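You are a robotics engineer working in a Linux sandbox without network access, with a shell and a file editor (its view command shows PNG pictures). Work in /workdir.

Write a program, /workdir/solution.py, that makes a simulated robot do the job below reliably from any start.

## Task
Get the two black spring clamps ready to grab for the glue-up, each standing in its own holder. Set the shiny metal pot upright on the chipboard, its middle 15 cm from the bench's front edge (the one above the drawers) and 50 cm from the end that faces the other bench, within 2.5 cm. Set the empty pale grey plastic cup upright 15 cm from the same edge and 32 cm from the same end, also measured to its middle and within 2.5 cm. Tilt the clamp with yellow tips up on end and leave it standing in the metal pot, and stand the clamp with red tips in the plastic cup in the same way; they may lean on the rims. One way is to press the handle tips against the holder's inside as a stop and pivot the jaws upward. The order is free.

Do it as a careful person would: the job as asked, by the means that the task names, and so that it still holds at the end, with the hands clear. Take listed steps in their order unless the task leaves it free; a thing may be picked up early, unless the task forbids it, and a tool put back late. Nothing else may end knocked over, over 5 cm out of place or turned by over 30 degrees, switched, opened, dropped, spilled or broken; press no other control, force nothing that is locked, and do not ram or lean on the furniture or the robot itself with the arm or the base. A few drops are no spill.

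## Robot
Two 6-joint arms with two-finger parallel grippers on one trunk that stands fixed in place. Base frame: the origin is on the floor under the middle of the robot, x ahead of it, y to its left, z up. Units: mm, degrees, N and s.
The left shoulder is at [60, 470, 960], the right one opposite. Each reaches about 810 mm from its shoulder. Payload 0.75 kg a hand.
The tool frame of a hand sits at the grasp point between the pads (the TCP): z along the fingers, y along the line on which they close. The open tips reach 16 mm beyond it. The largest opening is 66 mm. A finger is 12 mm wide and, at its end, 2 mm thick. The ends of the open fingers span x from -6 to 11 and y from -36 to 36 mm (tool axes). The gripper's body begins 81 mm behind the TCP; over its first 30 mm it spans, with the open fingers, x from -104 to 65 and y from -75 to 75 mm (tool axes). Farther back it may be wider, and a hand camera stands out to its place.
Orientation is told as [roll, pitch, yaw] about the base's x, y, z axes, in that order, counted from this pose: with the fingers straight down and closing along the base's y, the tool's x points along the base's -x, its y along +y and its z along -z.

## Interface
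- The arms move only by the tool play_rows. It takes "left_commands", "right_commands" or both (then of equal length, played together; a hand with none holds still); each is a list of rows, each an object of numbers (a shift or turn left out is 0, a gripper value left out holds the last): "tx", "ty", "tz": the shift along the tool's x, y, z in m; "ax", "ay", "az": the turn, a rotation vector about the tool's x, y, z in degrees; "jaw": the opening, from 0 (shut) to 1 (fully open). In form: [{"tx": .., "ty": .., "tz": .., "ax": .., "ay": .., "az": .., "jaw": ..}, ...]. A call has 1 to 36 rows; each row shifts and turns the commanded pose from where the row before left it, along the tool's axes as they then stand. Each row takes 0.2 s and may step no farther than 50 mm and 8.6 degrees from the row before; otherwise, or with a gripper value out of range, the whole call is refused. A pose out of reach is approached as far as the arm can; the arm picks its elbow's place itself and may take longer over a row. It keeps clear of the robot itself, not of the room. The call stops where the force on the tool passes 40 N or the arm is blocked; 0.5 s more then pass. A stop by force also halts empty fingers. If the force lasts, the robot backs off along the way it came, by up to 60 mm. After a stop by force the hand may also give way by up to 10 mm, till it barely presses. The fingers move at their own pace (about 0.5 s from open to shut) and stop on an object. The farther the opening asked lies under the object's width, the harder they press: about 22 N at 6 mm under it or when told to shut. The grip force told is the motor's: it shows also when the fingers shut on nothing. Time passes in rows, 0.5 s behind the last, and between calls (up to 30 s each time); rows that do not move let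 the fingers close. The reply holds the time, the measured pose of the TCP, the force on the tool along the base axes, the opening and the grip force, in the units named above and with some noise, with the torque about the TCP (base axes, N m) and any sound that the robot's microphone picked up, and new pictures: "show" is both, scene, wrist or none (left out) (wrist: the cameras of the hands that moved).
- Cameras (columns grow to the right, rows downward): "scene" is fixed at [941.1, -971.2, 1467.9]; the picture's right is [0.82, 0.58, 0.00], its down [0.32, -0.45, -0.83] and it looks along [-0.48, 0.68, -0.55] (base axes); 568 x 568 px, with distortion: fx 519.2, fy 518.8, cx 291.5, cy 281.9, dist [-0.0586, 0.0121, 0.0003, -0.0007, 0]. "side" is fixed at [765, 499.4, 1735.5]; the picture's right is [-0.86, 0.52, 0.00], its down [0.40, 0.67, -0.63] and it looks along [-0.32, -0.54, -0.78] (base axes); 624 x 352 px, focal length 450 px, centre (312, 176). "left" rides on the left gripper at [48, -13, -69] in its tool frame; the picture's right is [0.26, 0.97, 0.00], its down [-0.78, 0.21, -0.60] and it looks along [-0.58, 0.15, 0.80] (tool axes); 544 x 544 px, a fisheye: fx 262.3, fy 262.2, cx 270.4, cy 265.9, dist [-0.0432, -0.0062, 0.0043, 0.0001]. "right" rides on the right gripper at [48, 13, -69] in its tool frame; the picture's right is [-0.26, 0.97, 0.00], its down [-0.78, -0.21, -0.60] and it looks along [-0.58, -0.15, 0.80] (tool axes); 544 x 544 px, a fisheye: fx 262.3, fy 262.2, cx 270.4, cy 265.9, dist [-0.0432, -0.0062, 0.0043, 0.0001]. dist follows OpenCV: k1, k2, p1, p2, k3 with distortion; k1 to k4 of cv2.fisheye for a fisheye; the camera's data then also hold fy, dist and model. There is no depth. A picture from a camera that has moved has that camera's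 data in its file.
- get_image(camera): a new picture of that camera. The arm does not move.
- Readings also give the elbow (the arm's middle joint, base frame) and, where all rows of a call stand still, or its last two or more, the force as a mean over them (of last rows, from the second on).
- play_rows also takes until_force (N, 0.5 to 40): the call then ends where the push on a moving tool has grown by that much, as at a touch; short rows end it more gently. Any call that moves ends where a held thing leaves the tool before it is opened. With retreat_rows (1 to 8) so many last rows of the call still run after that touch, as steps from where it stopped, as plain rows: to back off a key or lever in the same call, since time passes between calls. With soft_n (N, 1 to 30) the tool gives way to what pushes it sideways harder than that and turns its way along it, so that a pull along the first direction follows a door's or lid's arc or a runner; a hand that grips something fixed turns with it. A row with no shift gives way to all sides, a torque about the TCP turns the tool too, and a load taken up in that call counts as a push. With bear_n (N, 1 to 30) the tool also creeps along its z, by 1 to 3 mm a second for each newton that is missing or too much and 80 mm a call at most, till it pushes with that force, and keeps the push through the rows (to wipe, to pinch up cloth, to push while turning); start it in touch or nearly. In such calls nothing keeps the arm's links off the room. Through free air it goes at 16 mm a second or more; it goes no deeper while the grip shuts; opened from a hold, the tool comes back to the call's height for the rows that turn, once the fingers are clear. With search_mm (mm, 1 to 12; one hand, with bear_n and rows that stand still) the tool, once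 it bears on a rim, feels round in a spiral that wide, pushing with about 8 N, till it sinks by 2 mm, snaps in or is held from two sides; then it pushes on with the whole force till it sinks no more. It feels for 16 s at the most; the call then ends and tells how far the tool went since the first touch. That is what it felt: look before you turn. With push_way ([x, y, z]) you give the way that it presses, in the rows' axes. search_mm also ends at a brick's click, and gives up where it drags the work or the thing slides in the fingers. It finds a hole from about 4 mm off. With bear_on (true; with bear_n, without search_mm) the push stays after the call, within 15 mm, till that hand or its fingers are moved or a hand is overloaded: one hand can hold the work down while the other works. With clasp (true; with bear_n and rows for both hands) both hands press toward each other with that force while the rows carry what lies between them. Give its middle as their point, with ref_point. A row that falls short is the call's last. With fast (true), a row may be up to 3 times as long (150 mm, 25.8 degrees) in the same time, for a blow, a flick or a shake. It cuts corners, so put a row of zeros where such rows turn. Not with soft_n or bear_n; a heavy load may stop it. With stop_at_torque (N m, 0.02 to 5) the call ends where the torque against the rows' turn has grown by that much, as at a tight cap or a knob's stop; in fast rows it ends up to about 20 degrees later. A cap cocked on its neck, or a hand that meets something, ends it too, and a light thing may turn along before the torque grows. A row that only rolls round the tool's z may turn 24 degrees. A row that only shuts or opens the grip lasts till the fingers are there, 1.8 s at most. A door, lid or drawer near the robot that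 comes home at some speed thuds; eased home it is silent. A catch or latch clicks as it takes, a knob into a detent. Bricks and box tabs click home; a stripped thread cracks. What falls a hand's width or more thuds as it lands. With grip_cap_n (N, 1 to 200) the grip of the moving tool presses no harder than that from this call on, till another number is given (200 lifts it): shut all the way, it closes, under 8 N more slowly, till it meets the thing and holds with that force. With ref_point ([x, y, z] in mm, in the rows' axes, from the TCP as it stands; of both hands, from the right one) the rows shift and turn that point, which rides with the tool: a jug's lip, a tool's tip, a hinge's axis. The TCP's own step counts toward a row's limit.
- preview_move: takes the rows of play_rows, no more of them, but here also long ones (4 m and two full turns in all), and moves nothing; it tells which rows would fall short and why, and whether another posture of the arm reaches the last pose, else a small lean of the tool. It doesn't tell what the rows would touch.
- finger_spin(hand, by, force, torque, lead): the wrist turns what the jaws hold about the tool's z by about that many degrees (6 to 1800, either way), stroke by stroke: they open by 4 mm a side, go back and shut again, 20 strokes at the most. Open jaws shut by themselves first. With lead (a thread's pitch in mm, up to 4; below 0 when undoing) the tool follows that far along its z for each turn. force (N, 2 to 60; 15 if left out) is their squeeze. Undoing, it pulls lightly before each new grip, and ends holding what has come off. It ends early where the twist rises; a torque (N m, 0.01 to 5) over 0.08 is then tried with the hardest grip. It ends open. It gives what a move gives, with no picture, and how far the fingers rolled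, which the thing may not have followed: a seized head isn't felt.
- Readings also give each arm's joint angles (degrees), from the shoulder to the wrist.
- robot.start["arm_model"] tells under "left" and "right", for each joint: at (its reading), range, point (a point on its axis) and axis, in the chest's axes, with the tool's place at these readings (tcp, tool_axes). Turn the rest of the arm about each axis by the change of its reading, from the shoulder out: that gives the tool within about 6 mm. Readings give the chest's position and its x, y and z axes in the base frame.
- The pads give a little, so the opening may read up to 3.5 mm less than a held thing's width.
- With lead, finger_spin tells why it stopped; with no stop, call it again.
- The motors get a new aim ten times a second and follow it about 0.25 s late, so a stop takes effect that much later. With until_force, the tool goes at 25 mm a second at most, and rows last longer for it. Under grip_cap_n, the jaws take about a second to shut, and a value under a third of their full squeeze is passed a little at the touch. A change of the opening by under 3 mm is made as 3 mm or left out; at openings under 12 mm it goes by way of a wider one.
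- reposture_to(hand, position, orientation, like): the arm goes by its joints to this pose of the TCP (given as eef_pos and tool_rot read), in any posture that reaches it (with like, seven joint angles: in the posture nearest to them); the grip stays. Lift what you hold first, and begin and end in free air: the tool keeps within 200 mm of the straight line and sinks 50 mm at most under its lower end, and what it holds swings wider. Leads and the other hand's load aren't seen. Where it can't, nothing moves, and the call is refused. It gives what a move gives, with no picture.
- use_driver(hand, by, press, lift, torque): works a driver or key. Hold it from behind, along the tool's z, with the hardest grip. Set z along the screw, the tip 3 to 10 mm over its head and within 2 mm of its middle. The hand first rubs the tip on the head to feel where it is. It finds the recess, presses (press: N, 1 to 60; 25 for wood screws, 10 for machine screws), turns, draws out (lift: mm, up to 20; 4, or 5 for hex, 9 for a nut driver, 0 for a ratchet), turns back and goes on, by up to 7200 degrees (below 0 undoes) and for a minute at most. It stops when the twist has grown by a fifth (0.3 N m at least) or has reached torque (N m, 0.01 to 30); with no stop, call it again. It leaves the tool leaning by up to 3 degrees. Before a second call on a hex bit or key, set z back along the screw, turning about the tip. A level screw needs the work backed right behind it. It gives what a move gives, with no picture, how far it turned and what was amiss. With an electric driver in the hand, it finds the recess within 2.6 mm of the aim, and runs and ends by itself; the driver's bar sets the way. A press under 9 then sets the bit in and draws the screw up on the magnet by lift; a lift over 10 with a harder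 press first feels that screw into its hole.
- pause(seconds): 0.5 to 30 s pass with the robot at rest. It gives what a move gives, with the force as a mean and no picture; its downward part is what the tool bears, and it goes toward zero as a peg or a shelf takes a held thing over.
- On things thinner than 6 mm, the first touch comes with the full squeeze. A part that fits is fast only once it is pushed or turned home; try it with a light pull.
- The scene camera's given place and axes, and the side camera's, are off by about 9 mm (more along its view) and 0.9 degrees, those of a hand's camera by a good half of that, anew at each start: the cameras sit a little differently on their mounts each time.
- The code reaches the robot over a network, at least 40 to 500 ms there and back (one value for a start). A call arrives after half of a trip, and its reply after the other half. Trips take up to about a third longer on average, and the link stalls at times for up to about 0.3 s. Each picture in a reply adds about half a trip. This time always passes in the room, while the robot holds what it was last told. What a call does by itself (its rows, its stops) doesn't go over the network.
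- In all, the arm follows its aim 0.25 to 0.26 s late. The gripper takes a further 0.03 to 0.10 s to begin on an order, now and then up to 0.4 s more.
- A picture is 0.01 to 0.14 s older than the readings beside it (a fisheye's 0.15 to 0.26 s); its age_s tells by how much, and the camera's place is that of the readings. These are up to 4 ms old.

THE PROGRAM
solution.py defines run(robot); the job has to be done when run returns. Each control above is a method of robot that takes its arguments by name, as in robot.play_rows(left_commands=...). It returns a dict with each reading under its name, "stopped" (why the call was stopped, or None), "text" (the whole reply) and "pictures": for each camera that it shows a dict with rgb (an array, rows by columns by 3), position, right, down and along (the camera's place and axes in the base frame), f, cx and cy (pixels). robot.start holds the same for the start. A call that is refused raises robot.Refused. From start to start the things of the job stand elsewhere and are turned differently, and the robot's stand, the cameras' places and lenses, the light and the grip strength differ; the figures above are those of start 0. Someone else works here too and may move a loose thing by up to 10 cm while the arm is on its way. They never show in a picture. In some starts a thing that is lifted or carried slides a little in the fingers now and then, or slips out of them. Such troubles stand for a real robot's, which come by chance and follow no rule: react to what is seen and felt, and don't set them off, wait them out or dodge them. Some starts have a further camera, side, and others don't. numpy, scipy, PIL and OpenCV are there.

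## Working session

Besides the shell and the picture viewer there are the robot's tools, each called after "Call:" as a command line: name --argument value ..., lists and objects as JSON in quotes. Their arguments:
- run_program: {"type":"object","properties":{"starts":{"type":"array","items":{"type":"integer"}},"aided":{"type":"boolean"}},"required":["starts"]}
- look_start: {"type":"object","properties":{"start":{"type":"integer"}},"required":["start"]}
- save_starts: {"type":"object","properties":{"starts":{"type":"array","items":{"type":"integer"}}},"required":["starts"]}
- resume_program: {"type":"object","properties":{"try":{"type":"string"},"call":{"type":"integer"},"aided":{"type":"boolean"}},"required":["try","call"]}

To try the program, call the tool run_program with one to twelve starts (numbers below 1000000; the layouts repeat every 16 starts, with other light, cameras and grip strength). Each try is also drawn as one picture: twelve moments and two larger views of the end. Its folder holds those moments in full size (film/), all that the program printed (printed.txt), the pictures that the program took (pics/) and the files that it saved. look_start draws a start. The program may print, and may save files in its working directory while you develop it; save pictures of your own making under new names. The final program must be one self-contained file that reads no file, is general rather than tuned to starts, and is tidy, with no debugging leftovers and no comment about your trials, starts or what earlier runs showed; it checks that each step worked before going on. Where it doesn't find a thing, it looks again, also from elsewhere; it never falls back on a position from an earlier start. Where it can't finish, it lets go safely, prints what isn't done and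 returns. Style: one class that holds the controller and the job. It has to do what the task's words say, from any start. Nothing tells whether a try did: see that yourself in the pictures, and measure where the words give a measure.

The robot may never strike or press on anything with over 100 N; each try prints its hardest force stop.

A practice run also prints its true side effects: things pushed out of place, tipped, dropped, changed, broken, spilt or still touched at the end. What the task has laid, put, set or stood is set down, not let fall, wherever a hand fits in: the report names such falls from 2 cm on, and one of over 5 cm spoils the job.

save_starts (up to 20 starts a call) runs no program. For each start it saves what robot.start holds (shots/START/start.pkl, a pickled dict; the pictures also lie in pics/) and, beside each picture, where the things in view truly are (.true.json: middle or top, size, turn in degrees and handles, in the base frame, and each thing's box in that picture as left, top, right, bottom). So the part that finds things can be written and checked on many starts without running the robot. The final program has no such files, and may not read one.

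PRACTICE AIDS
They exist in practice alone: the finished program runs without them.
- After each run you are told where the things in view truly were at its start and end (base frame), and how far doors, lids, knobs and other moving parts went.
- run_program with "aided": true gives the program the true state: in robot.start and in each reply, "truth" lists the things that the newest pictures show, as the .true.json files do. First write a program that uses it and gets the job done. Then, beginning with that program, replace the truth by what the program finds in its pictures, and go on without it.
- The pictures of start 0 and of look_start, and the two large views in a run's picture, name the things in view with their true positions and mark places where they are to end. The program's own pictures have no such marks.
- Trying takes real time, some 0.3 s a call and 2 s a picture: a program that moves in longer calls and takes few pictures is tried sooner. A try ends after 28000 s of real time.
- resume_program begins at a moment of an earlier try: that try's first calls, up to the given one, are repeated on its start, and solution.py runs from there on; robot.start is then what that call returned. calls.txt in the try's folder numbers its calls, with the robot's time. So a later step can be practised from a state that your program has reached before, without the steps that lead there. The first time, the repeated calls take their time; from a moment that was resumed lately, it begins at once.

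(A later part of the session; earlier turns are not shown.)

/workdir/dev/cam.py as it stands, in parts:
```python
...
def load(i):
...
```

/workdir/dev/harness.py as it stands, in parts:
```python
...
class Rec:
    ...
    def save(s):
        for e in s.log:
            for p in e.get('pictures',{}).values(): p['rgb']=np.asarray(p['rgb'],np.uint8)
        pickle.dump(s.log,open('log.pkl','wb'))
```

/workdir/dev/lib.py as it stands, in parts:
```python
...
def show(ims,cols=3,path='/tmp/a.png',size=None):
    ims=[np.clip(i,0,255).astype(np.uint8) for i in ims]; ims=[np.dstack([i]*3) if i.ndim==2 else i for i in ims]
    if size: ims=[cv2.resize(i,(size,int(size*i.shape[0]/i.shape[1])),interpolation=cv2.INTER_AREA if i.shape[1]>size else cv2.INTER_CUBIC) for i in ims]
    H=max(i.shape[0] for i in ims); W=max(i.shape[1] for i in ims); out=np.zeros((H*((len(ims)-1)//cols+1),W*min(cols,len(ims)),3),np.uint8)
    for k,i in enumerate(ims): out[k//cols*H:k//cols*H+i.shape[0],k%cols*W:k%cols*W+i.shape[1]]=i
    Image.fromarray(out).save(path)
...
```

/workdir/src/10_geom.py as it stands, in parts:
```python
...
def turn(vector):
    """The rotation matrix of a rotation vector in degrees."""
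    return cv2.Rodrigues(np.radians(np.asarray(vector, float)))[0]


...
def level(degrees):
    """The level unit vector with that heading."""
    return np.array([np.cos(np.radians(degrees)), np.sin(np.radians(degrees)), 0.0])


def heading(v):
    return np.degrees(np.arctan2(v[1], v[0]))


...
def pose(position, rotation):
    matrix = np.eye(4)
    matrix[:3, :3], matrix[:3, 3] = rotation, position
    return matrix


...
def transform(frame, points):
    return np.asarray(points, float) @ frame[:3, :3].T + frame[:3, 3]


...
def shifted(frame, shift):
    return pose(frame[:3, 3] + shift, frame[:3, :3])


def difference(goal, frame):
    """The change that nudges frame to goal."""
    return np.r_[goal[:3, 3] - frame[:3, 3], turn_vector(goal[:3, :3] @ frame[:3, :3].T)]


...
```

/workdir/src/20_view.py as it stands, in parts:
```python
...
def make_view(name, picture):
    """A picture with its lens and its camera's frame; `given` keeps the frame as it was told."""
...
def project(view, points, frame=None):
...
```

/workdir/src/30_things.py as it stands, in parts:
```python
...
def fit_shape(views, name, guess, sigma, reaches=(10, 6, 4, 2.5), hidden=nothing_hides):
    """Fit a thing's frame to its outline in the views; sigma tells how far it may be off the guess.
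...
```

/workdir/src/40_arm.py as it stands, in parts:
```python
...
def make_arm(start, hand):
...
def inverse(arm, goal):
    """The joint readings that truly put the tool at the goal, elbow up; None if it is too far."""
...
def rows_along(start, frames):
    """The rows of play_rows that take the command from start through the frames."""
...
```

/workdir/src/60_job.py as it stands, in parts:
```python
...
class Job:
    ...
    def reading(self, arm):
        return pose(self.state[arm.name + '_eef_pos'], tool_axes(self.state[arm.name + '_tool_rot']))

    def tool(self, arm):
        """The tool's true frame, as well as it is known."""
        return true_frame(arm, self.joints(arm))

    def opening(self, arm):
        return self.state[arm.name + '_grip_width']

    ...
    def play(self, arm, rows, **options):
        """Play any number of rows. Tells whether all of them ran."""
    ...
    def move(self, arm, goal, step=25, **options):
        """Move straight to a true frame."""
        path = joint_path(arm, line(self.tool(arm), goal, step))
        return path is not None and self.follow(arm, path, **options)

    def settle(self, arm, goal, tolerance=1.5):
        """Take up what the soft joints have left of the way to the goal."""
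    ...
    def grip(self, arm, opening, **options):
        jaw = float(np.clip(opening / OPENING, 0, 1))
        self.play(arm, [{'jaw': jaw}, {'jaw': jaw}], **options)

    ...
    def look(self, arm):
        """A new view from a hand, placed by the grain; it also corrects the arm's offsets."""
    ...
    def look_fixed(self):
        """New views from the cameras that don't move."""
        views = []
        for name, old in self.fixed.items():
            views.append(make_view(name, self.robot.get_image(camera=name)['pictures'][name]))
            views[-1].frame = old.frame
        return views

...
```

```bash
cd /workdir && export OMP_NUM_THREADS=1 OPENBLAS_NUM_THREADS=1 && tail -n +15 runs/009_start4/trace.txt | cut -c1-150 && python - <<'E'
import sys; sys.path.insert(0,'dev')
from lib import *
L=pickle.load(open('runs/009_start4/log.pkl','rb'))
ims=[p['rgb'] for e in L[15:] for p in e.get('pictures',{}).values()]
show(ims,4,size=450)
E
```

```text
15 34.3 go/sw/follow/play r n=31 [292.9, -261.2, 984.9] F=[8.2, 13.1, 2.0] w=66.0  
16 35.1 go/look/take_picture/play r n=1 [292.6, -261.2, 984.8] F=[9.2, 13.8, 1.9] w=66.0  
17 37.0 go/move/follow/play r n=3 [296.3, -262.3, 922.4] F=[-0.1, 2.8, 7.0] w=66.0  
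18 37.9 go/settle/play r n=1 [295.6, -265.9, 910.4] F=[0.0, 2.3, 7.3] w=66.0  
19 38.7 go/settle/play r n=1 [295.0, -266.9, 909.3] F=[1.3, 2.0, 4.3] w=66.0  
20 39.6 go/settle/play r n=1 [294.7, -266.8, 909.1] F=[3.5, 2.3, -0.5] w=66.0  
21 40.5 go/settle/play r n=1 [294.4, -267.6, 909.0] F=[1.3, -1.6, -4.1] w=66.0  
22 41.3 go/settle/play r n=1 [294.2, -267.4, 909.5] F=[-1.3, -2.1, -6.8] w=66.0  
23 42.2 go/settle/play r n=1 [295.5, -265.2, 911.4] F=[-2.1, -3.8, -8.2] w=66.0  
24 43.0 go/look/take_picture/play r n=1 [295.7, -264.9, 911.8] F=[-0.8, -2.5, -7.0] w=66.0  
25 44.4 go/settle/play r n=1 [296.5, -263.3, 912.4] F=[1.6, 3.0, -0.8] w=66.0  
26 45.4 go/settle/play r n=1 [295.5, -265.0, 909.1] F=[1.9, 5.9, 2.3] w=66.0  
27 46.2 go/settle/play r n=1 [295.3, -265.5, 908.8] F=[-0.9, -0.5, 0.5] w=66.0  
28 47.1 go/settle/play r n=1 [295.3, -265.6, 908.6] F=[-1.7, -2.5, 4.5] w=66.0  
29 48.5 go/move/follow/play r n=4 [296.1, -267.3, 879.6] F=[1.5, 1.1, 7.7] w=66.0  
30 49.4 go/settle/play r n=1 [295.5, -265.5, 877.8] F=[-0.9, 3.2, 7.0] w=66.0  
31 50.2 go/look/take_picture/play r n=1 [295.4, -265.7, 877.6] F=[-0.8, 2.5, 7.0] w=66.0  
32 52.0 go/grip/play r n=2 [295.1, -266.1, 876.3] F=[-0.1, 0.4, 6.3] w=57.3  
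33 52.8 go/look/take_picture/play r n=1 [295.1, -266.1, 876.3] F=[-0.4, -0.5, 7.1] w=57.3  
34 55.0 go/move/follow/play r n=6 [293.4, -263.2, 994.2] F=[1.4, 0.9, -11.3] w=57.1  
35 55.9 go/look/take_picture/play r n=1 [293.4, -263.1, 994.9] F=[1.1, 1.7, -11.2] w=57.1  
36 63.5 go/sw/follow/play r n=32 [430.2, -171.4, 1035.9] F=[-8.5, -12.5, -2.1] w=57.1  
37 64.3 go/settle/play r n=1 [432.2, -164.4, 1038.0] F=[-7.3, -13.0, -2.9] w=57.1  
38 65.2 go/settle/play r n=1 [432.0, -164.2, 1038.2] F=[-3.6, -7.3, -1.1] w=57.1  
39 66.0 go/settle/play r n=1 [432.5, -164.2, 1038.8] F=[0.3, 1.3, 3.7] w=57.1  
40 66.9 go/settle/play r n=1 [431.8, -165.6, 1036.4] F=[1.3, 6.5, 4.7] w=57.1  
41 67.7 go/look/take_picture/play r n=1 [431.8, -166.1, 1035.7] F=[2.2, 7.2, 4.0] w=57.1  
42 None _run_code/go/look_fixed get_image scene ['taken']
43 None _run_code/go/look_fixed get_image side ['taken']
```

View /tmp/a.png

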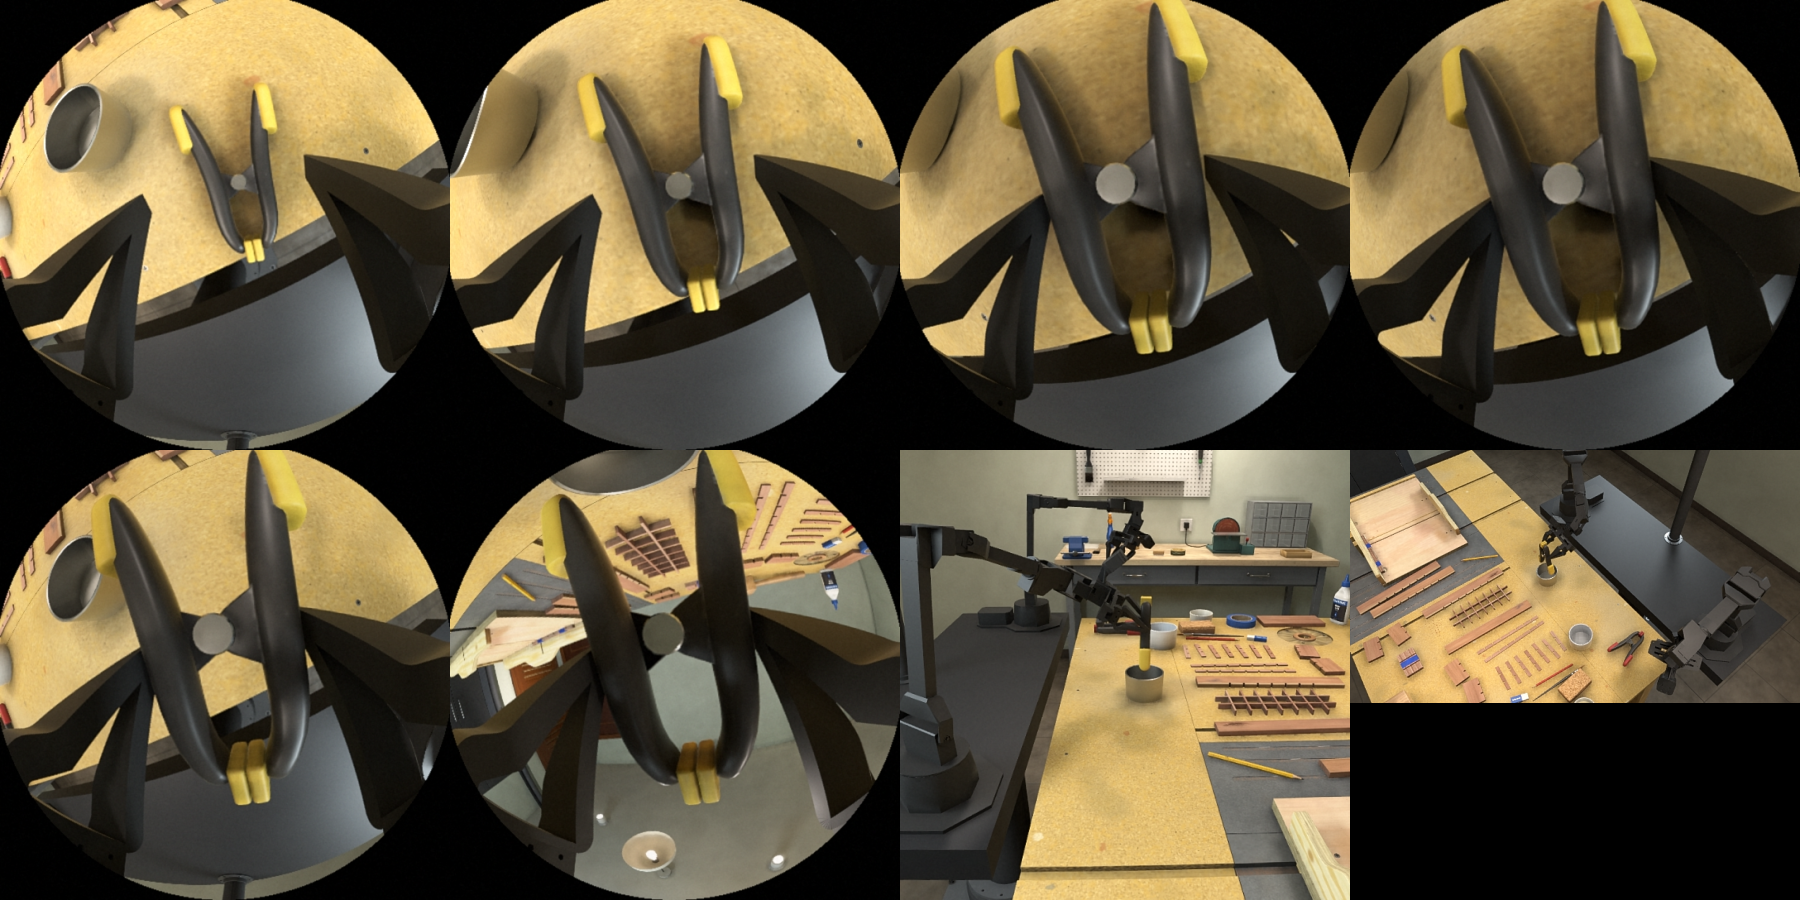

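```bash
cd /workdir && cat > solution.py <<'E'
import sys; sys.path.insert(0,'/workdir/dev')
from lib import *
from harness import Rec
def run(robot):
    r=Rec(robot); j=Job.__new__(Job); j.__dict__=pickle.load(open('/workdir/runs/009_start4/job.pkl','rb')); j.robot=r; j.state=robot.start; r.job=j
    try: go(r,j)
    finally: r.save()
def tr(j,n='spring clamp'):
    return [(t['name'][:6],t['centre'],t['tilt'],t['size']) for t in j.state.get('truth',[]) if t['name'] in(n,'oil pot') and t['centre'][1]<0]
def go(r,j):
    arm=j.arms['right']; F=j.F; G=j.G
    v=j.look(arm); C,sh=fit_shape([v],'yellow',j.tool(arm)@np.linalg.inv(G),[5,5,5,8,8,8]); print('inhand',difference(C,j.tool(arm)@np.linalg.inv(G)).round(1),sh)
    G=np.linalg.inv(C)@j.tool(arm)
    g=shifted(F,-15*UP)@G
    j.move(arm,g); j.settle(arm,g); print(difference(g,j.tool(arm)).round(1))
    for k in range(12):
        c=shifted(arm.command,-5*UP); rows=rows_along(arm.command,[c]); arm.command=c
        ok=j.play(arm,rows+[{'tx':0.0}]*2,show='both' if k%2 else 'none')
        print(k,ok,transform(j.tool(arm)@np.linalg.inv(G),[-86,0,0]).round(1),j.state['right_wrist_force'],j.opening(arm),tr(j) if k%2 else '')
        if not ok: break
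E
```

```text
(no output)
```

Call:
resume_program --try "runs/009_start4" --call 41 --aided true

```text
start 4: the program ran to its end; ended at 87 s after 15 calls; force stops 0; side effects: spring clamp is still touched; spring clamp/arm is still touched; picture: runs/010_start4/film.png
truly, at the start (base frame, mm): oil pot middle [433.0, -157.0, 890.0], turned -25.0 degrees; chipboard outfeed top [385.0, -105.0, 860.0], turned 90.0 degrees; mixing cup middle [504.0, 167.0, 890.0], turned 19.0 degrees; spring clamp middle [306.0, -285.0, 873.0], turned 164.0 degrees; spring clamp middle [370.0, 277.0, 872.0], turned -175.0 degrees; short lattice strip middle [572.0, 113.0, 862.0], turned 89.0 degrees; short lattice strip middle [613.0, 123.0, 862.0], turned 94.0 degrees; sanding block middle [630.0, 295.0, 875.0], turned -174.0 degrees; glue brush middle [665.0, 250.0, 865.0], turned 178.0 degrees; short lattice strip middle [654.0, 114.0, 862.0], turned 94.0 degrees; short lattice strip middle [626.0, -210.0, 867.0], turned 90.0 degrees; pencil middle [671.0, 215.0, 864.0], turned 174.0 degrees
truly, at the end (base frame, mm): oil pot middle [435.0, -145.0, 900.0], turned -25.0 degrees; chipboard outfeed top [385.0, -105.0, 860.0], turned 90.0 degrees; mixing cup middle [504.0, 167.0, 890.0], turned 19.0 degrees; spring clamp middle [443.0, -125.0, 989.0], turned -84.0 degrees; spring clamp middle [370.0, 277.0, 872.0], turned -175.0 degrees; short lattice strip middle [626.0, -210.0, 867.0], turned 90.0 degrees; short lattice strip middle [661.0, -210.0, 867.0], turned 90.0 degrees; short lattice strip middle [695.0, -210.0, 867.0], turned 90.0 degrees; short lattice strip middle [572.0, 113.0, 862.0], turned 89.0 degrees; long lattice strip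 middle [730.0, -192.0, 867.0], turned -180.0 degrees; short lattice strip middle [730.0, -210.0, 867.0], turned 90.0 degrees; long lattice strip middle [710.0, -28.0, 862.0], turned 179.0 degrees; long lattice strip middle [730.0, -227.0, 867.0], turned -180.0 degrees; long lattice strip middle [704.0, 12.0, 862.0], turned -178.0 degrees; smudged stile middle [750.0, -105.0, 866.0], turned -92.0 degrees; short lattice strip middle [613.0, 123.0, 862.0], turned 94.0 degrees
truly, parts that move: top bench drawer slides from 0 (shut) to 380 (open) mm: 0 at the start, 0 to 0 on the way, 0 at the end
inhand [ 0.  -0.3 -0.7  0.3 -0.   2.8] 0.8036951501154734
[ 0.1  0.4  0.  -0.  -0.   0.4]
0 True [ 430.8 -155.1  929.7] [-0.4, -2.8, 2.8] 57.1 
1 True [ 430.9 -154.4  926. ] [2.1, 3.1, 6.2] 57.1 [('oil po', [433.0, -157.0, 890.0], 0, [90.0, 88.0, 60.0]), ('spring', [436.0, -135.0, 1005.0], 91, [152.0, 43.0, 23.0])]
2 True [ 431.1 -153.6  921.5] [0.1, 2.0, 5.5] 57.1 
3 True [ 431.3 -153.2  916.2] [-0.7, 1.6, 6.0] 57.1 [('oil po', [433.0, -157.0, 890.0], 0, [90.0, 88.0, 60.0]), ('spring', [437.0, -133.0, 995.0], 91, [152.0, 43.0, 23.0])]
4 True [ 433.1 -151.2  915.8] [-1.5, 2.1, 9.3] 57.1 
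5 True [ 434.8 -151.6  914.8] [-1.9, -1.3, 11.2] 57.1 [('oil po', [434.0, -155.0, 891.0], 2, [90.0, 88.0, 60.0]), ('spring', [439.0, -132.0, 995.0], 90, [152.0, 43.0, 23.0])]
6 True [ 436.3 -149.9  914.2] [-0.5, 2.8, 14.6] 57.1 
7 True [ 438.5 -148.1  913.8] [1.1, 4.4, 16.3] 57.1 [('oil po', [434.0, -153.0, 893.0], 5, [90.0, 88.0, 60.0]), ('spring', [440.0, -130.0, 994.0], 90, [152.0, 43.0, 23.0])]
8 True [ 440.  -145.9  912.4] [0.6, 2.4, 18.0] 57.1 
9 True [ 440.8 -142.9  909.6] [3.3, 4.5, 20.6] 57.5 [('oil po', [435.0, -148.0, 897.0], 12, [90.0, 88.0, 60.0]), ('spring', [442.0, -127.0, 991.0], 89, [152.0, 43.0, 23.0])]
10 True [ 441.9 -142.9  908.8] [0.0, 1.8, 22.8] 57.5 
11 True [ 442.6 -139.3  905.4] [1.8, 6.0, 22.8] 57.5 [('oil po', [435.0, -145.0, 900.0], 17, [90.0, 88.0, 60.0]), ('spring', [443.0, -125.0, 989.0], 88, [152.0, 43.0, 23.0])]
```

```bash
cd /workdir && export OMP_NUM_THREADS=1 OPENBLAS_NUM_THREADS=1 && python - <<'E'
import sys; sys.path.insert(0,'dev')
from lib import *
L=pickle.load(open('runs/010_start4/log.pkl','rb'))
E=[e for e in L[1:] if 'scene' in e.get('pictures',{})]
print(E[0]['pictures'].keys())
ims=[]
for n in E[0]['pictures']:
  for e in E[1::2]:
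    v=make_view(n,e['pictures'][n]); 
    if n in('scene','side'):
        c=project(v,np.array([433,-157,940.])).astype(int); h=70 if n=='scene' else 45
        ims.append(v.rgb[c[1]-h:c[1]+h,c[0]-h:c[0]+h])
    else: ims.append(v.rgb)
show(ims,3,size=450)
E
```

```text
dict_keys(['scene', 'right'])
```

View /tmp/a.png

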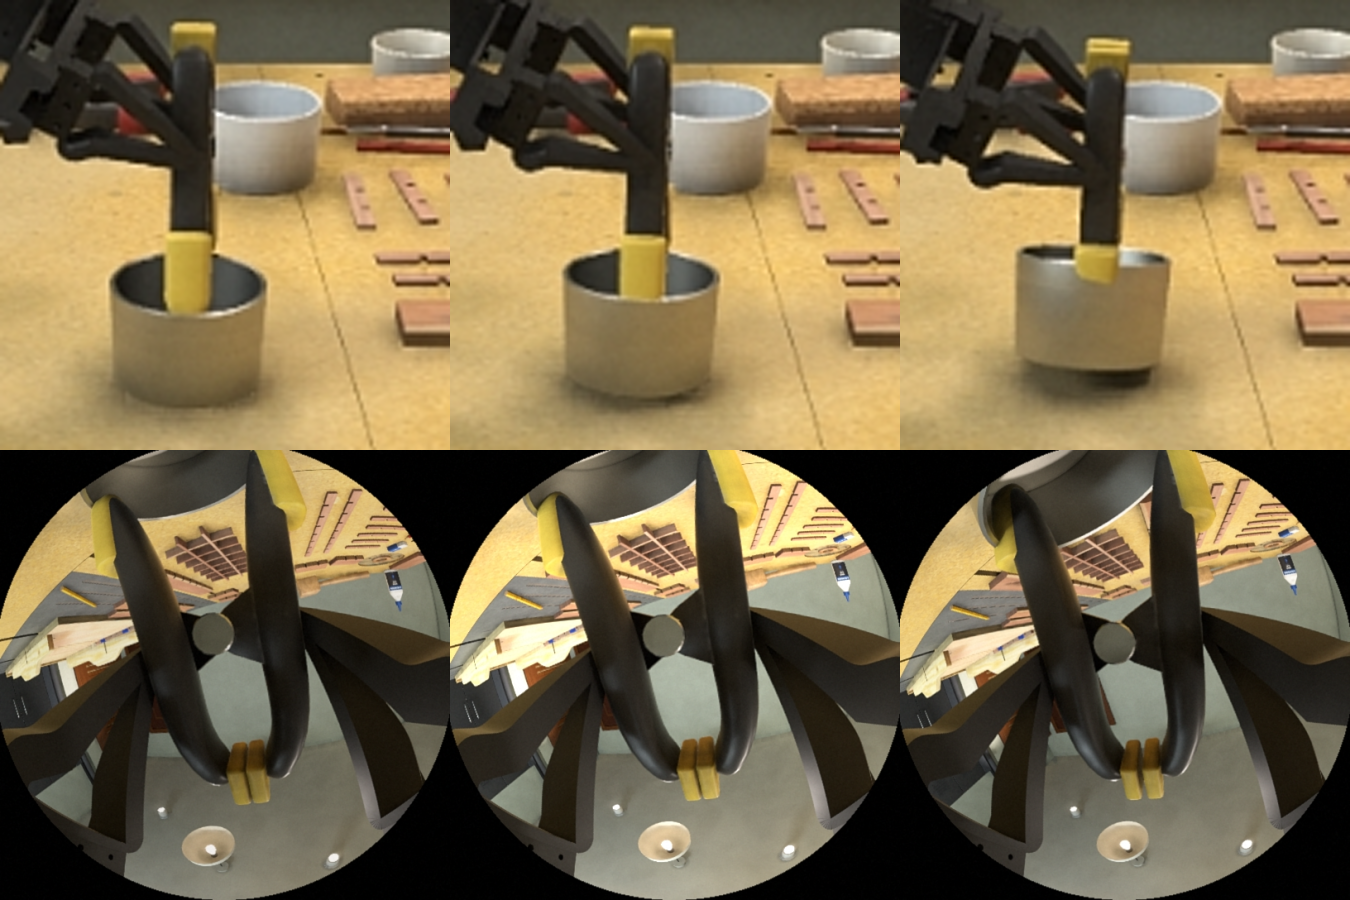

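```bash
cd /workdir && export OMP_NUM_THREADS=1 OPENBLAS_NUM_THREADS=1 && python - <<'E'
import sys; sys.path.insert(0,'dev')
from lib import *
for run in('009_start4','008_start8'):
    L=pickle.load(open(f'runs/{run}/log.pkl','rb'))
    arms={h:make_arm(L[0],h) for h in('left','right')}
    prev={h:np.array(L[0][h+'_joint angles'])[JOINTS] for h in arms}
    for i,e in enumerate(L[1:],1):
        if e['call']!='play_rows': continue
        h='left' if 'left_commands' in e['kw'] else 'right'
        q=np.array(e[h+'_joint angles'])[JOINTS]; qc=inverse(arms[h],e['cmd'][h])
        if 'take_picture' not in e['stack']: print(i,h[0],'q',q.round(0),'moved',(q-prev[h]).round(1),'cmd-q',(qc-q).round(2))
        prev[h]=q
print(L[3]['text'])
E
```

```text
1 l q [ 45.  22.  60.   9. 107.  47.] moved [-5.1 13.2 -4.   8.5 -1.4 -3.4] cmd-q [-0.06  0.36 -0.19  0.16 -0.32  0.16]
3 l q [ 20.  15.  75.  15. 108.  42.] moved [-25.   -7.9  15.7   6.3   1.4  -4.3] cmd-q [-0.09 -1.6   0.72 -0.33 -0.17  0.03]
5 l q [ -4.   4.  90.  12. 109.  28.] moved [-23.6 -10.4  14.9  -2.9   1.  -14.5] cmd-q [ 0.36 -1.31  0.04 -0.56  0.21  0.5 ]
7 r q [ 45.  22.  59.   9. 107.  47.] moved [-14.7  13.7 -10.9   8.9   4.8 -12.7] cmd-q [-0.    0.49  0.05 -0.13 -0.29 -0.03]
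9 r q [ 20.  15.  75.  15. 108.  42.] moved [-25.2  -7.2  16.    6.    1.2  -4.8] cmd-q [ 0.16 -1.97  0.46 -0.32  0.06  0.34]
11 r q [ -4.   4.  90.  12. 109.  28.] moved [-23.3 -10.6  14.7  -2.8   1.2 -14.3] cmd-q [ 0.22 -1.59  0.19 -0.65  0.23  0.61]
15 r q [ 58. -12. 122. -28.  66. -94.] moved [  61.5  -16.    31.5  -40.2  -42.7 -122.1] cmd-q [ 0.2  -0.77  0.12 -0.19  0.   -0.48]
17 r q [ 57.  -6. 129. -31.  53. -87.] moved [ -1.2   5.1   7.8  -3.3 -13.    7.1] cmd-q [ 0.09  1.11  1.2  -0.97 -1.05  1.26]
18 r q [ 57.  -5. 131. -33.  52. -86.] moved [ 0.   1.4  1.4 -1.3 -1.4  1.5] cmd-q [ 0.13  0.91  0.98 -0.82 -0.78  1.06]
19 r q [ 57.  -5. 131. -33.  52. -86.] moved [ 0.   0.   0.2  0.  -0.1  0.1] cmd-q [ 0.18  0.57  0.63 -0.63 -0.33  0.72]
20 r q [ 57.  -5. 131. -33.  52. -86.] moved [0.  0.  0.1 0.  0.  0.2] cmd-q [ 0.22  0.23  0.18 -0.45  0.12  0.19]
21 r q [ 57.  -5. 131. -33.  52. -86.] moved [ 0.   0.   0.   0.1  0.2 -0.6] cmd-q [ 0.27 -0.1  -0.28 -0.38  0.38  0.28]
22 r q [ 57.  -5. 131. -33.  52. -86.] moved [ 0.1  0.  -0.2  0.   0.2  0. ] cmd-q [ 0.22 -0.43 -0.53 -0.29  0.42  0.34]
23 r q [ 57.  -5. 130. -33.  52. -86.] moved [ 0.1  0.  -0.4 -0.1  0.   0.3] cmd-q [ 0.06 -0.75 -0.4  -0.1   0.46  0.09]
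25 r q [ 57.  -5. 130. -33.  52. -86.] moved [ 0.   0.  -0.1 -0.1 -0.3  0.3] cmd-q [-0.06 -0.36  0.45 -0.37 -0.3   0.27]
26 r q [ 57.  -5. 131. -33.  51. -85.] moved [ 0.   0.   0.9 -0.5 -1.   0.5] cmd-q [-0.18 -0.04  0.39 -0.18 -0.06  0.  ]
27 r q [ 57.  -5. 131. -33.  51. -86.] moved [-0.1  0.   0.   0.2  0.  -0.4] cmd-q [-0.2   0.27  0.33 -0.22  0.19  0.18]
28 r q [ 57.  -5. 131. -33.  51. -85.] moved [-0.1  0.   0.   0.1  0.   0.1] cmd-q [-0.12  0.59  0.27 -0.35  0.43  0.25]
29 r q [ 57.  -1. 134. -37.  46. -79.] moved [ 0.1  4.2  2.3 -3.9 -4.6  6.1] cmd-q [-0.09  0.95  0.25 -0.01 -0.07 -0.49]
30 r q [ 57.  -1. 134. -37.  46. -80.] moved [ 0.   0.3  0.1  0.3 -0.7 -0.9] cmd-q [-0.07  0.94  0.22 -0.15  0.24 -0.23]
32 r q [ 57.  -0. 134. -37.  46. -80.] moved [ 0.   0.2  0.1 -0.1  0.   0. ] cmd-q [-0.07  0.74  0.12 -0.05  0.24 -0.23]
34 r q [ 57. -12. 120. -26.  68. -98.] moved [ -0.1 -11.7 -13.9  10.6  22.6 -18.1] cmd-q [ 0.09 -1.44 -0.55 -0.15  0.57 -0.15]
36 r q [ 58.   8. 105. -67.  58.  99.] moved [  1.4  19.8 -15.  -41.2 -10.2 197.6] cmd-q [ 0.28  0.79 -0.99 -0.46  0.06 -0.03]
37 r q [ 58.   8. 103. -67.  58.  99.] moved [ 0.3  0.9 -1.5  0.  -0.1 -0.4] cmd-q [ 0.2   0.68 -0.53 -0.8   0.22  0.12]
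38 r q [ 58.   8. 103. -67.  58.  99.] moved [ 0.   0.   0.  -0.1  0.1 -0.1] cmd-q [ 0.09  0.57 -0.07 -1.04  0.25  0.38]
39 r q [ 58.   8. 103. -68.  58.  99.] moved [ 0.   0.   0.  -0.2  0.   0.1] cmd-q [-0.01  0.46  0.39 -1.08  0.28  0.54]
40 r q [ 58.   8. 104. -68.  58.  99.] moved [ 0.   0.   0.5 -0.3  0.   0.4] cmd-q [-0.12  0.35  0.34 -0.82  0.31  0.29]
1 l q [ 45.  24.  58.   9. 107.  47.] moved [-17.2 -10.5  29.5   8.6 -10.3 -15.3] cmd-q [-0.03 -1.6   0.84  0.09 -0.36  0.03]
3 l q [ 20.  14.  76.  15. 108.  42.] moved [-25.2  -9.8  16.9   6.4   0.8  -4.6] cmd-q [ 0.24 -1.47  0.18 -0.7   0.36  0.29]
5 l q [ -4.   4.  90.  12. 109.  28.] moved [-23.2 -10.1  14.4  -2.9   1.4 -14.1] cmd-q [ 0.29 -1.58  0.09 -0.94  0.35  0.36]
7 r q [ 42.  22.  61.   7. 106.  44.] moved [ 95.   20.3 -18.4   7.3   6.1  96.6] cmd-q [ 2.47  0.44 -1.46  1.49  0.49  2.71]
8 r q [ 45.  23.  60.   8. 106.  47.] moved [ 2.6  0.7 -0.9  0.3  0.7  2.9] cmd-q [-0.13 -0.26 -0.56  1.19 -0.21 -0.19]
10 r q [ 20.  15.  76.  14. 108.  43.] moved [-24.7  -8.3  15.9   5.9   0.9  -4.4] cmd-q [-0.56 -1.68  0.19  1.11  0.37 -0.3 ]
12 r q [ -3.   4.  89.  11. 109.  29.] moved [-23.1 -10.6  13.8  -2.5   1.6 -13.9] cmd-q [-0.61 -1.29  0.8   0.56  0.06 -0.44]
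time: 6.4
left_eef_pos: [394.1, 297.7, 1050.8]
left_tool_rot: [0.0, 23.2, 20.1]
left_wrist_force: [19.0, -7.3, 4.8]
left_wrist_torque: [0.09, -0.1, 0.05]
left_grip_width: 65.9
left_finger_force: 0.1
left_joint angles: [19.6, 14.5, 0.0, 75.6, 15.3, 107.5, 42.0]
left_elbow: [184.9, 425.0, 1235.0]
right_eef_pos: [280.2, -758.0, 1103.8]
right_tool_rot: [0.8, 0.6, -0.1]
right_wrist_force: [0.7, -1.4, 0.7]
right_wrist_torque: [-0.01, 0.01, 0.02]
right_grip_width: 65.9
right_finger_force: 0.1
right_joint angles: [-52.6, 1.9, 0.0, 79.3, 0.0, 99.7, -52.6]
right_elbow: [102.0, -524.9, 1258.1]
left joints allow a turn about the tool's z of: [210.0, -130.0]
chest position: [0.1, -0.2, 960.1]
chest axes: [[1.0, 0.0, 0.0], [0.0, 1.0, 0.0], [0.0, 0.0, 1.0]]
```

```bash
cd /workdir && cat > solution.py <<'E'
import sys; sys.path.insert(0,'/workdir/dev')
from lib import *
from harness import Rec
def run(robot):
    r=Rec(robot); j=Job.__new__(Job); j.__dict__=pickle.load(open('/workdir/runs/009_start4/job.pkl','rb')); j.robot=r; j.state=robot.start; r.job=j
    try: go(r,j)
    finally: r.save()
def tr(j,n='spring clamp'):
    return [(t['name'][:3],t['centre'],t['tilt']) for t in j.state.get('truth',[]) if t['name'] in(n,'oil pot') and t['centre'][1]<0]
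def go(r,j):
    arm=j.arms['right']; F=j.F; G=j.G
    v=j.look(arm); C,sh=fit_shape([v],'yellow',j.tool(arm)@np.linalg.inv(G),[5,5,5,8,8,8])
    G=np.linalg.inv(C)@j.tool(arm); P=j.things['pot'][:3,3]; u=F[:3,1]
    A=np.array([-82.5,40.4,0])
    def at(side,z,tilt):
        R=F[:3,:3]@turn([0,0,tilt]); return pose(P+side*u+z*UP-R@A,R)
    def rep(tag):
        C=j.tool(arm)@np.linalg.inv(G); a=transform(C,A)-P; b=transform(C,A*[1,-1,1])-P
        print(tag,'A',np.array([a@u,a@F[:3,2],a[2]]).round(1),'B',np.array([b@u,b[2]]).round(1),j.state['right_wrist_force'],j.opening(arm),tr(j))
    g=at(32,70,12)@G; j.move(arm,g); j.settle(arm,g); rep('above')
    for side,z,tilt in[(32,58,12),(34,48,12),(40,47,12),(44,47,12),(44,42,12),(44,36,11),(43,28,7),(42,20,3),(41,12,0),(41,6,0),(41,2,0),(41,-2,0)]:
        g=at(side,z,tilt)@G; bias=difference(arm.command,j.reading(arm))
        j.move(arm,g,step=4,bias=bias); j.play(arm,[{'tx':0.0}],show='both'); rep((side,z,tilt))
    j.grip(arm,66); j.play(arm,[{'tx':0.0}],show='both'); rep('open')
    t=j.tool(arm); j.move(arm,shifted(t,-70*t[:3,2]+10*UP),step=10); j.play(arm,[{'tx':0.0}]*5,show='both'); rep('back'); j.look_fixed()
E
```

```text
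(no output)
```

Call:
resume_program --try "runs/009_start4" --call 41 --aided true

```text
start 4: the program ran to its end; ended at 111 s after 33 calls; force stops 3, the hardest at 40 N; side effects: none; picture: runs/011_start4/film.png
truly, at the start (base frame, mm): oil pot middle [433.0, -157.0, 890.0], turned -25.0 degrees; chipboard outfeed top [385.0, -105.0, 860.0], turned 90.0 degrees; mixing cup middle [504.0, 167.0, 890.0], turned 19.0 degrees; spring clamp middle [306.0, -285.0, 873.0], turned 164.0 degrees; spring clamp middle [370.0, 277.0, 872.0], turned -175.0 degrees; short lattice strip middle [572.0, 113.0, 862.0], turned 89.0 degrees; short lattice strip middle [613.0, 123.0, 862.0], turned 94.0 degrees; sanding block middle [630.0, 295.0, 875.0], turned -174.0 degrees; glue brush middle [665.0, 250.0, 865.0], turned 178.0 degrees; short lattice strip middle [654.0, 114.0, 862.0], turned 94.0 degrees; short lattice strip middle [626.0, -210.0, 867.0], turned 90.0 degrees; pencil middle [671.0, 215.0, 864.0], turned 174.0 degrees
truly, at the end (base frame, mm): oil pot middle [472.0, -128.0, 890.0], turned -48.0 degrees; chipboard outfeed top [385.0, -105.0, 860.0], turned 90.0 degrees; mixing cup middle [504.0, 167.0, 890.0], turned 19.0 degrees; spring clamp middle [338.0, -222.0, 873.0], turned 148.0 degrees; spring clamp middle [370.0, 277.0, 872.0], turned -175.0 degrees; short lattice strip middle [626.0, -210.0, 867.0], turned 90.0 degrees; short lattice strip middle [661.0, -210.0, 867.0], turned 90.0 degrees; glue dish middle [660.0, 385.0, 879.0], turned 90.0 degrees; short lattice strip middle [572.0, 113.0, 862.0], turned 89.0 degrees; sanding block middle [630.0, 295.0, 875.0], turned -174.0 degrees; short lattice strip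 middle [695.0, -210.0, 867.0], turned 90.0 degrees; long lattice strip middle [710.0, -28.0, 862.0], turned 179.0 degrees; short lattice strip middle [613.0, 123.0, 862.0], turned 94.0 degrees; long lattice strip middle [730.0, -192.0, 867.0], turned -180.0 degrees; short lattice strip middle [730.0, -210.0, 867.0], turned 90.0 degrees; long lattice strip middle [730.0, -227.0, 867.0], turned -180.0 degrees
above A [32.5  0.6 69.7] B [-46.6  86.6] [-7.1, -16.1, -3.0] 57.1 [('oil', [433.0, -157.0, 890.0], 0), ('spr', [436.0, -128.0, 1007.0], 90)]
(32, 58, 12) A [34.  -1.  62.6] B [-45.2  78.7] [0.9, 2.5, 5.1] 57.1 [('oil', [433.0, -157.0, 890.0], 0), ('spr', [437.0, -127.0, 999.0], 91)]
(34, 48, 12) A [35.7  0.  47.2] B [-43.4  64. ] [-0.2, 0.0, 5.3] 57.1 [('oil', [433.0, -157.0, 890.0], 0), ('spr', [437.0, -124.0, 984.0], 90)]
(40, 47, 12) A [37.5  0.6 42.7] B [-41.3  60.6] [-5.2, -15.2, -1.6] 57.1 [('oil', [433.0, -156.0, 890.0], 0), ('spr', [437.0, -122.0, 980.0], 90)]
(44, 47, 12) A [44.4  1.5 45.7] B [-34.6  62.6] [-6.2, -16.0, -1.6] 57.1 [('oil', [433.0, -149.0, 890.0], 0), ('spr', [436.0, -116.0, 983.0], 90)]
(44, 42, 12) A [44.8  0.9 43.7] B [-34.2  60.5] [-6.7, -16.1, 1.2] 57.1 [('oil', [433.0, -149.0, 890.0], 0), ('spr', [437.0, -115.0, 981.0], 90)]
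(44, 36, 11) A [45.8 -1.7 44.3] B [-33.3  60.5] [0.2, 5.5, 9.3] 57.1 [('oil', [434.0, -148.0, 890.0], 0), ('spr', [439.0, -115.0, 982.0], 90)]
(43, 28, 7) A [47.2 -5.4 45.6] B [-32.8  56.4] [5.9, 14.0, 21.5] 57.5 [('oil', [434.0, -149.0, 891.0], 2), ('spr', [439.0, -119.0, 983.0], 89)]
(42, 20, 3) A [45.1 -6.2 39.3] B [-35.5  44.5] [-1.3, -3.6, 0.4] 60.0 [('oil', [435.0, -156.0, 898.0], 12), ('spr', [440.0, -127.0, 977.0], 90)]
(41, 12, 0) A [44.2 -8.4 42. ] B [-36.5  44. ] [3.7, 10.3, 23.0] 60.0 [('oil', [435.0, -157.0, 899.0], 14), ('spr', [440.0, -131.0, 979.0], 90)]
(41, 6, 0) A [ 47.1 -11.   42.5] B [-33.6  42.4] [-0.3, -2.4, -1.3] 60.9 [('oil', [436.0, -156.0, 899.0], 14), ('spr', [442.0, -130.0, 979.0], 89)]
(41, 2, 0) A [ 46.5 -10.9  42.1] B [-34.2  41.9] [2.4, 3.4, 27.8] 60.9 [('oil', [436.0, -156.0, 898.0], 14), ('spr', [441.0, -130.0, 979.0], 89)]
(41, -2, 0) A [ 47.2 -10.8  41.3] B [-33.5  41.8] [1.2, 3.7, 1.0] 61.0 [('oil', [435.0, -156.0, 899.0], 14), ('spr', [441.0, -130.0, 979.0], 89)]
open A [47.1 -9.9 40.2] B [-33.6  40.2] [0.0, -1.9, 0.4] 66.0 [('oil', [472.0, -128.0, 890.0], 0), ('spr', [338.0, -222.0, 873.0], 1)]
back A [48.5 51.8 70.7] B [-32.3  71.4] [7.0, 13.6, -2.8] 66.0 [('oil', [472.0, -128.0, 890.0], 0), ('spr', [338.0, -222.0, 873.0], 2)]
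```

```bash
cd /workdir && export OMP_NUM_THREADS=1 OPENBLAS_NUM_THREADS=1 && python - <<'E'
import sys; sys.path.insert(0,'dev')
from lib import *
L=pickle.load(open('runs/011_start4/log.pkl','rb'))
E=[e for e in L[1:] if 'right' in e.get('pictures',{}) and 'scene' in e['pictures']]
ims=[]
for n in ('scene','right'):
  for k in (3,5,7,8):
    e=E[k]
    v=make_view(n,e['pictures'][n]); 
    if n in('scene','side'):
        c=project(v,np.array([433,-157,940.])).astype(int); h=70 if n=='scene' else 45
        ims.append(v.rgb[c[1]-h:c[1]+h,c[0]-h:c[0]+h])
    else: ims.append(v.rgb)
show(ims,4,size=480)
E
```

```text
(no output)
```

View /tmp/a.png

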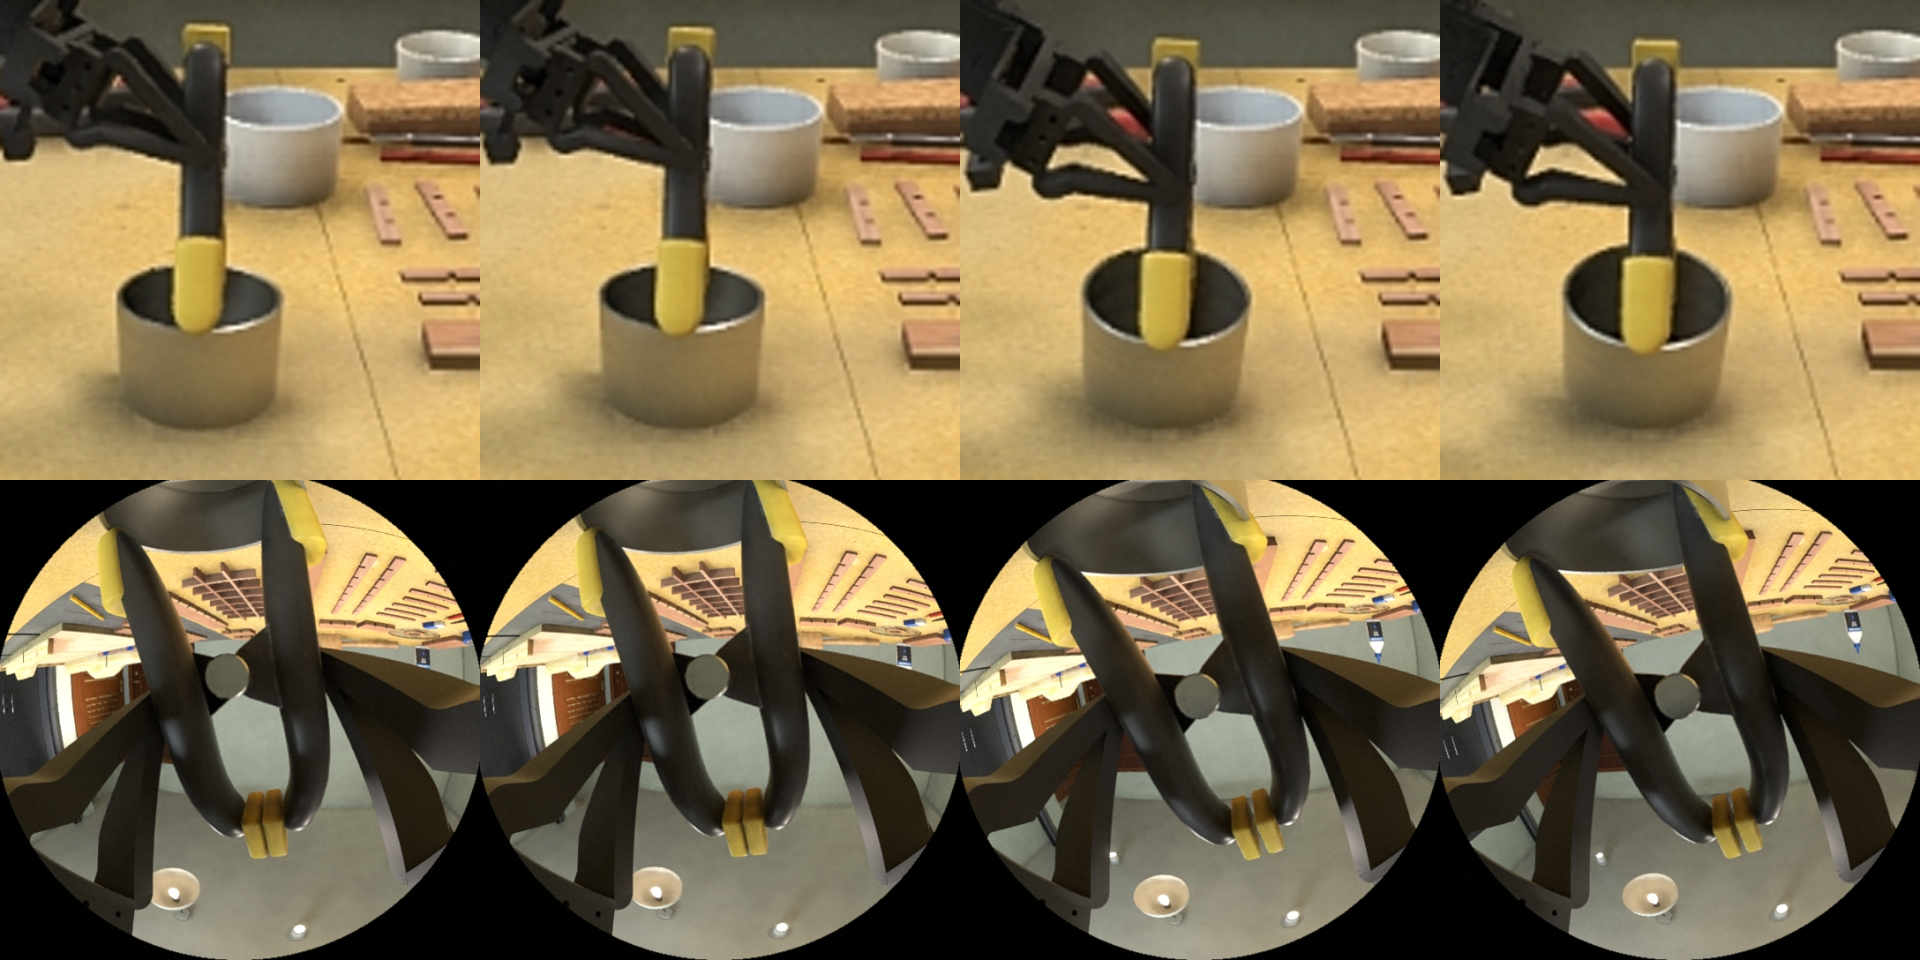

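```bash
cd /workdir && cat > solution.py <<'E'
import sys; sys.path.insert(0,'/workdir/dev')
from lib import *
from harness import Rec
def run(robot):
    r=Rec(robot); j=Job.__new__(Job); j.__dict__=pickle.load(open('/workdir/runs/009_start4/job.pkl','rb')); j.robot=r; j.state=robot.start; r.job=j
    j.arms['right'].command=pickle.load(open('/workdir/runs/009_start4/log.pkl','rb'))[31]['cmd']['right']
    try: go(r,j)
    finally: r.save()
def tr(j,n='spring clamp'):
    return [(t['name'][:3],t['centre'],t['yaw'],t['tilt']) for t in j.state.get('truth',[]) if t['name'] in(n,) and t['centre'][1]<0]
def go(r,j):
    arm=j.arms['right']; C=j.things['yellow']
    v=j.look(arm); C,sh=fit_shape([v],'yellow',C,LYING); x=level(heading(C[:3,0])); g0=j.tool(arm)
    for back in(12,20,26,32):
        g=shifted(g0,-back*x); bias=difference(arm.command,j.reading(arm)); j.move(arm,g,step=3,bias=bias); j.settle(arm,g)
        j.grip(arm,0); j.play(arm,[{'tx':0.0}]*3); v=j.look(arm)
        print(back,transform(np.linalg.inv(C)@j.tool(arm),[4,0,9]).round(1),j.opening(arm),j.state['right_finger_force'],tr(j))
        j.grip(arm,66)
E
```

```text
(no output)
```

Call:
resume_program --try "runs/009_start4" --call 31 --aided true

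```text
start 4: the program ran to its end; ended at 86 s after 27 calls; force stops 0; side effects: spring clamp/arm is still touched; picture: runs/012_start4/film.png
truly, at the start (base frame, mm): oil pot middle [433.0, -157.0, 890.0], turned -25.0 degrees; chipboard outfeed top [385.0, -105.0, 860.0], turned 90.0 degrees; mixing cup middle [504.0, 167.0, 890.0], turned 19.0 degrees; spring clamp middle [306.0, -285.0, 873.0], turned 164.0 degrees; spring clamp middle [370.0, 277.0, 872.0], turned -175.0 degrees; short lattice strip middle [572.0, 113.0, 862.0], turned 89.0 degrees; short lattice strip middle [613.0, 123.0, 862.0], turned 94.0 degrees; sanding block middle [630.0, 295.0, 875.0], turned -174.0 degrees; glue brush middle [665.0, 250.0, 865.0], turned 178.0 degrees; short lattice strip middle [654.0, 114.0, 862.0], turned 94.0 degrees; short lattice strip middle [626.0, -210.0, 867.0], turned 90.0 degrees; pencil middle [671.0, 215.0, 864.0], turned 174.0 degrees
truly, at the end (base frame, mm): oil pot middle [433.0, -157.0, 890.0], turned -25.0 degrees; chipboard outfeed top [385.0, -105.0, 860.0], turned 90.0 degrees; mixing cup middle [504.0, 167.0, 890.0], turned 19.0 degrees; spring clamp middle [316.0, -285.0, 873.0], turned 164.0 degrees; spring clamp middle [370.0, 277.0, 872.0], turned -175.0 degrees; short lattice strip middle [626.0, -210.0, 867.0], turned 90.0 degrees; pencil middle [616.0, -445.0, 864.0], turned 152.0 degrees; short lattice strip middle [661.0, -210.0, 867.0], turned 90.0 degrees; glue dish middle [660.0, 385.0, 879.0], turned 90.0 degrees; sanding block middle [630.0, 295.0, 875.0], turned -174.0 degrees; short lattice strip middle [695.0, -210.0, 867.0], turned 90.0 degrees; top bench drawer middle [448.0, 20.0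, 642.0], slid to 0.0 (shut 0.0, open 380.0); long lattice strip middle [730.0, -227.0, 867.0], turned -180.0 degrees; glue brush middle [665.0, 250.0, 865.0], turned 178.0 degrees; short lattice strip middle [730.0, -210.0, 867.0], turned 90.0 degrees; long lattice strip middle [730.0, -192.0, 867.0], turned -180.0 degrees
truly, parts that move: top bench drawer slides from 0 (shut) to 380 (open) mm: 0 at the start, 0 to 0 on the way, 0 at the end
12 [-10.9  -2.3  -0.5] 58.1 28.6 [('spr', [307.0, -283.0, 873.0], 167.0, 2)]
20 [-17.8  -1.8   0. ] 56.8 27.5 [('spr', [308.0, -283.0, 873.0], 170.0, 2)]
26 [-24.6  -2.6   1.5] 53.4 28.3 [('spr', [309.0, -281.0, 874.0], 173.0, 2)]
32 [-30.3  -2.8   0.8] 53.0 27.8 [('spr', [314.0, -283.0, 873.0], 175.0, 2)]
```

```bash
cd /workdir && export OMP_NUM_THREADS=1 OPENBLAS_NUM_THREADS=1 && python - <<'E'
import sys; sys.path.insert(0,'dev')
from lib import *
L=pickle.load(open(sorted(glob.glob('runs/*/log.pkl'))[-1],'rb'))
show([e['pictures']['right']['rgb'] for e in L[1:] if 'right' in e.get('pictures',{})][1:],4,size=480)
E
```

```text
(no output)
```

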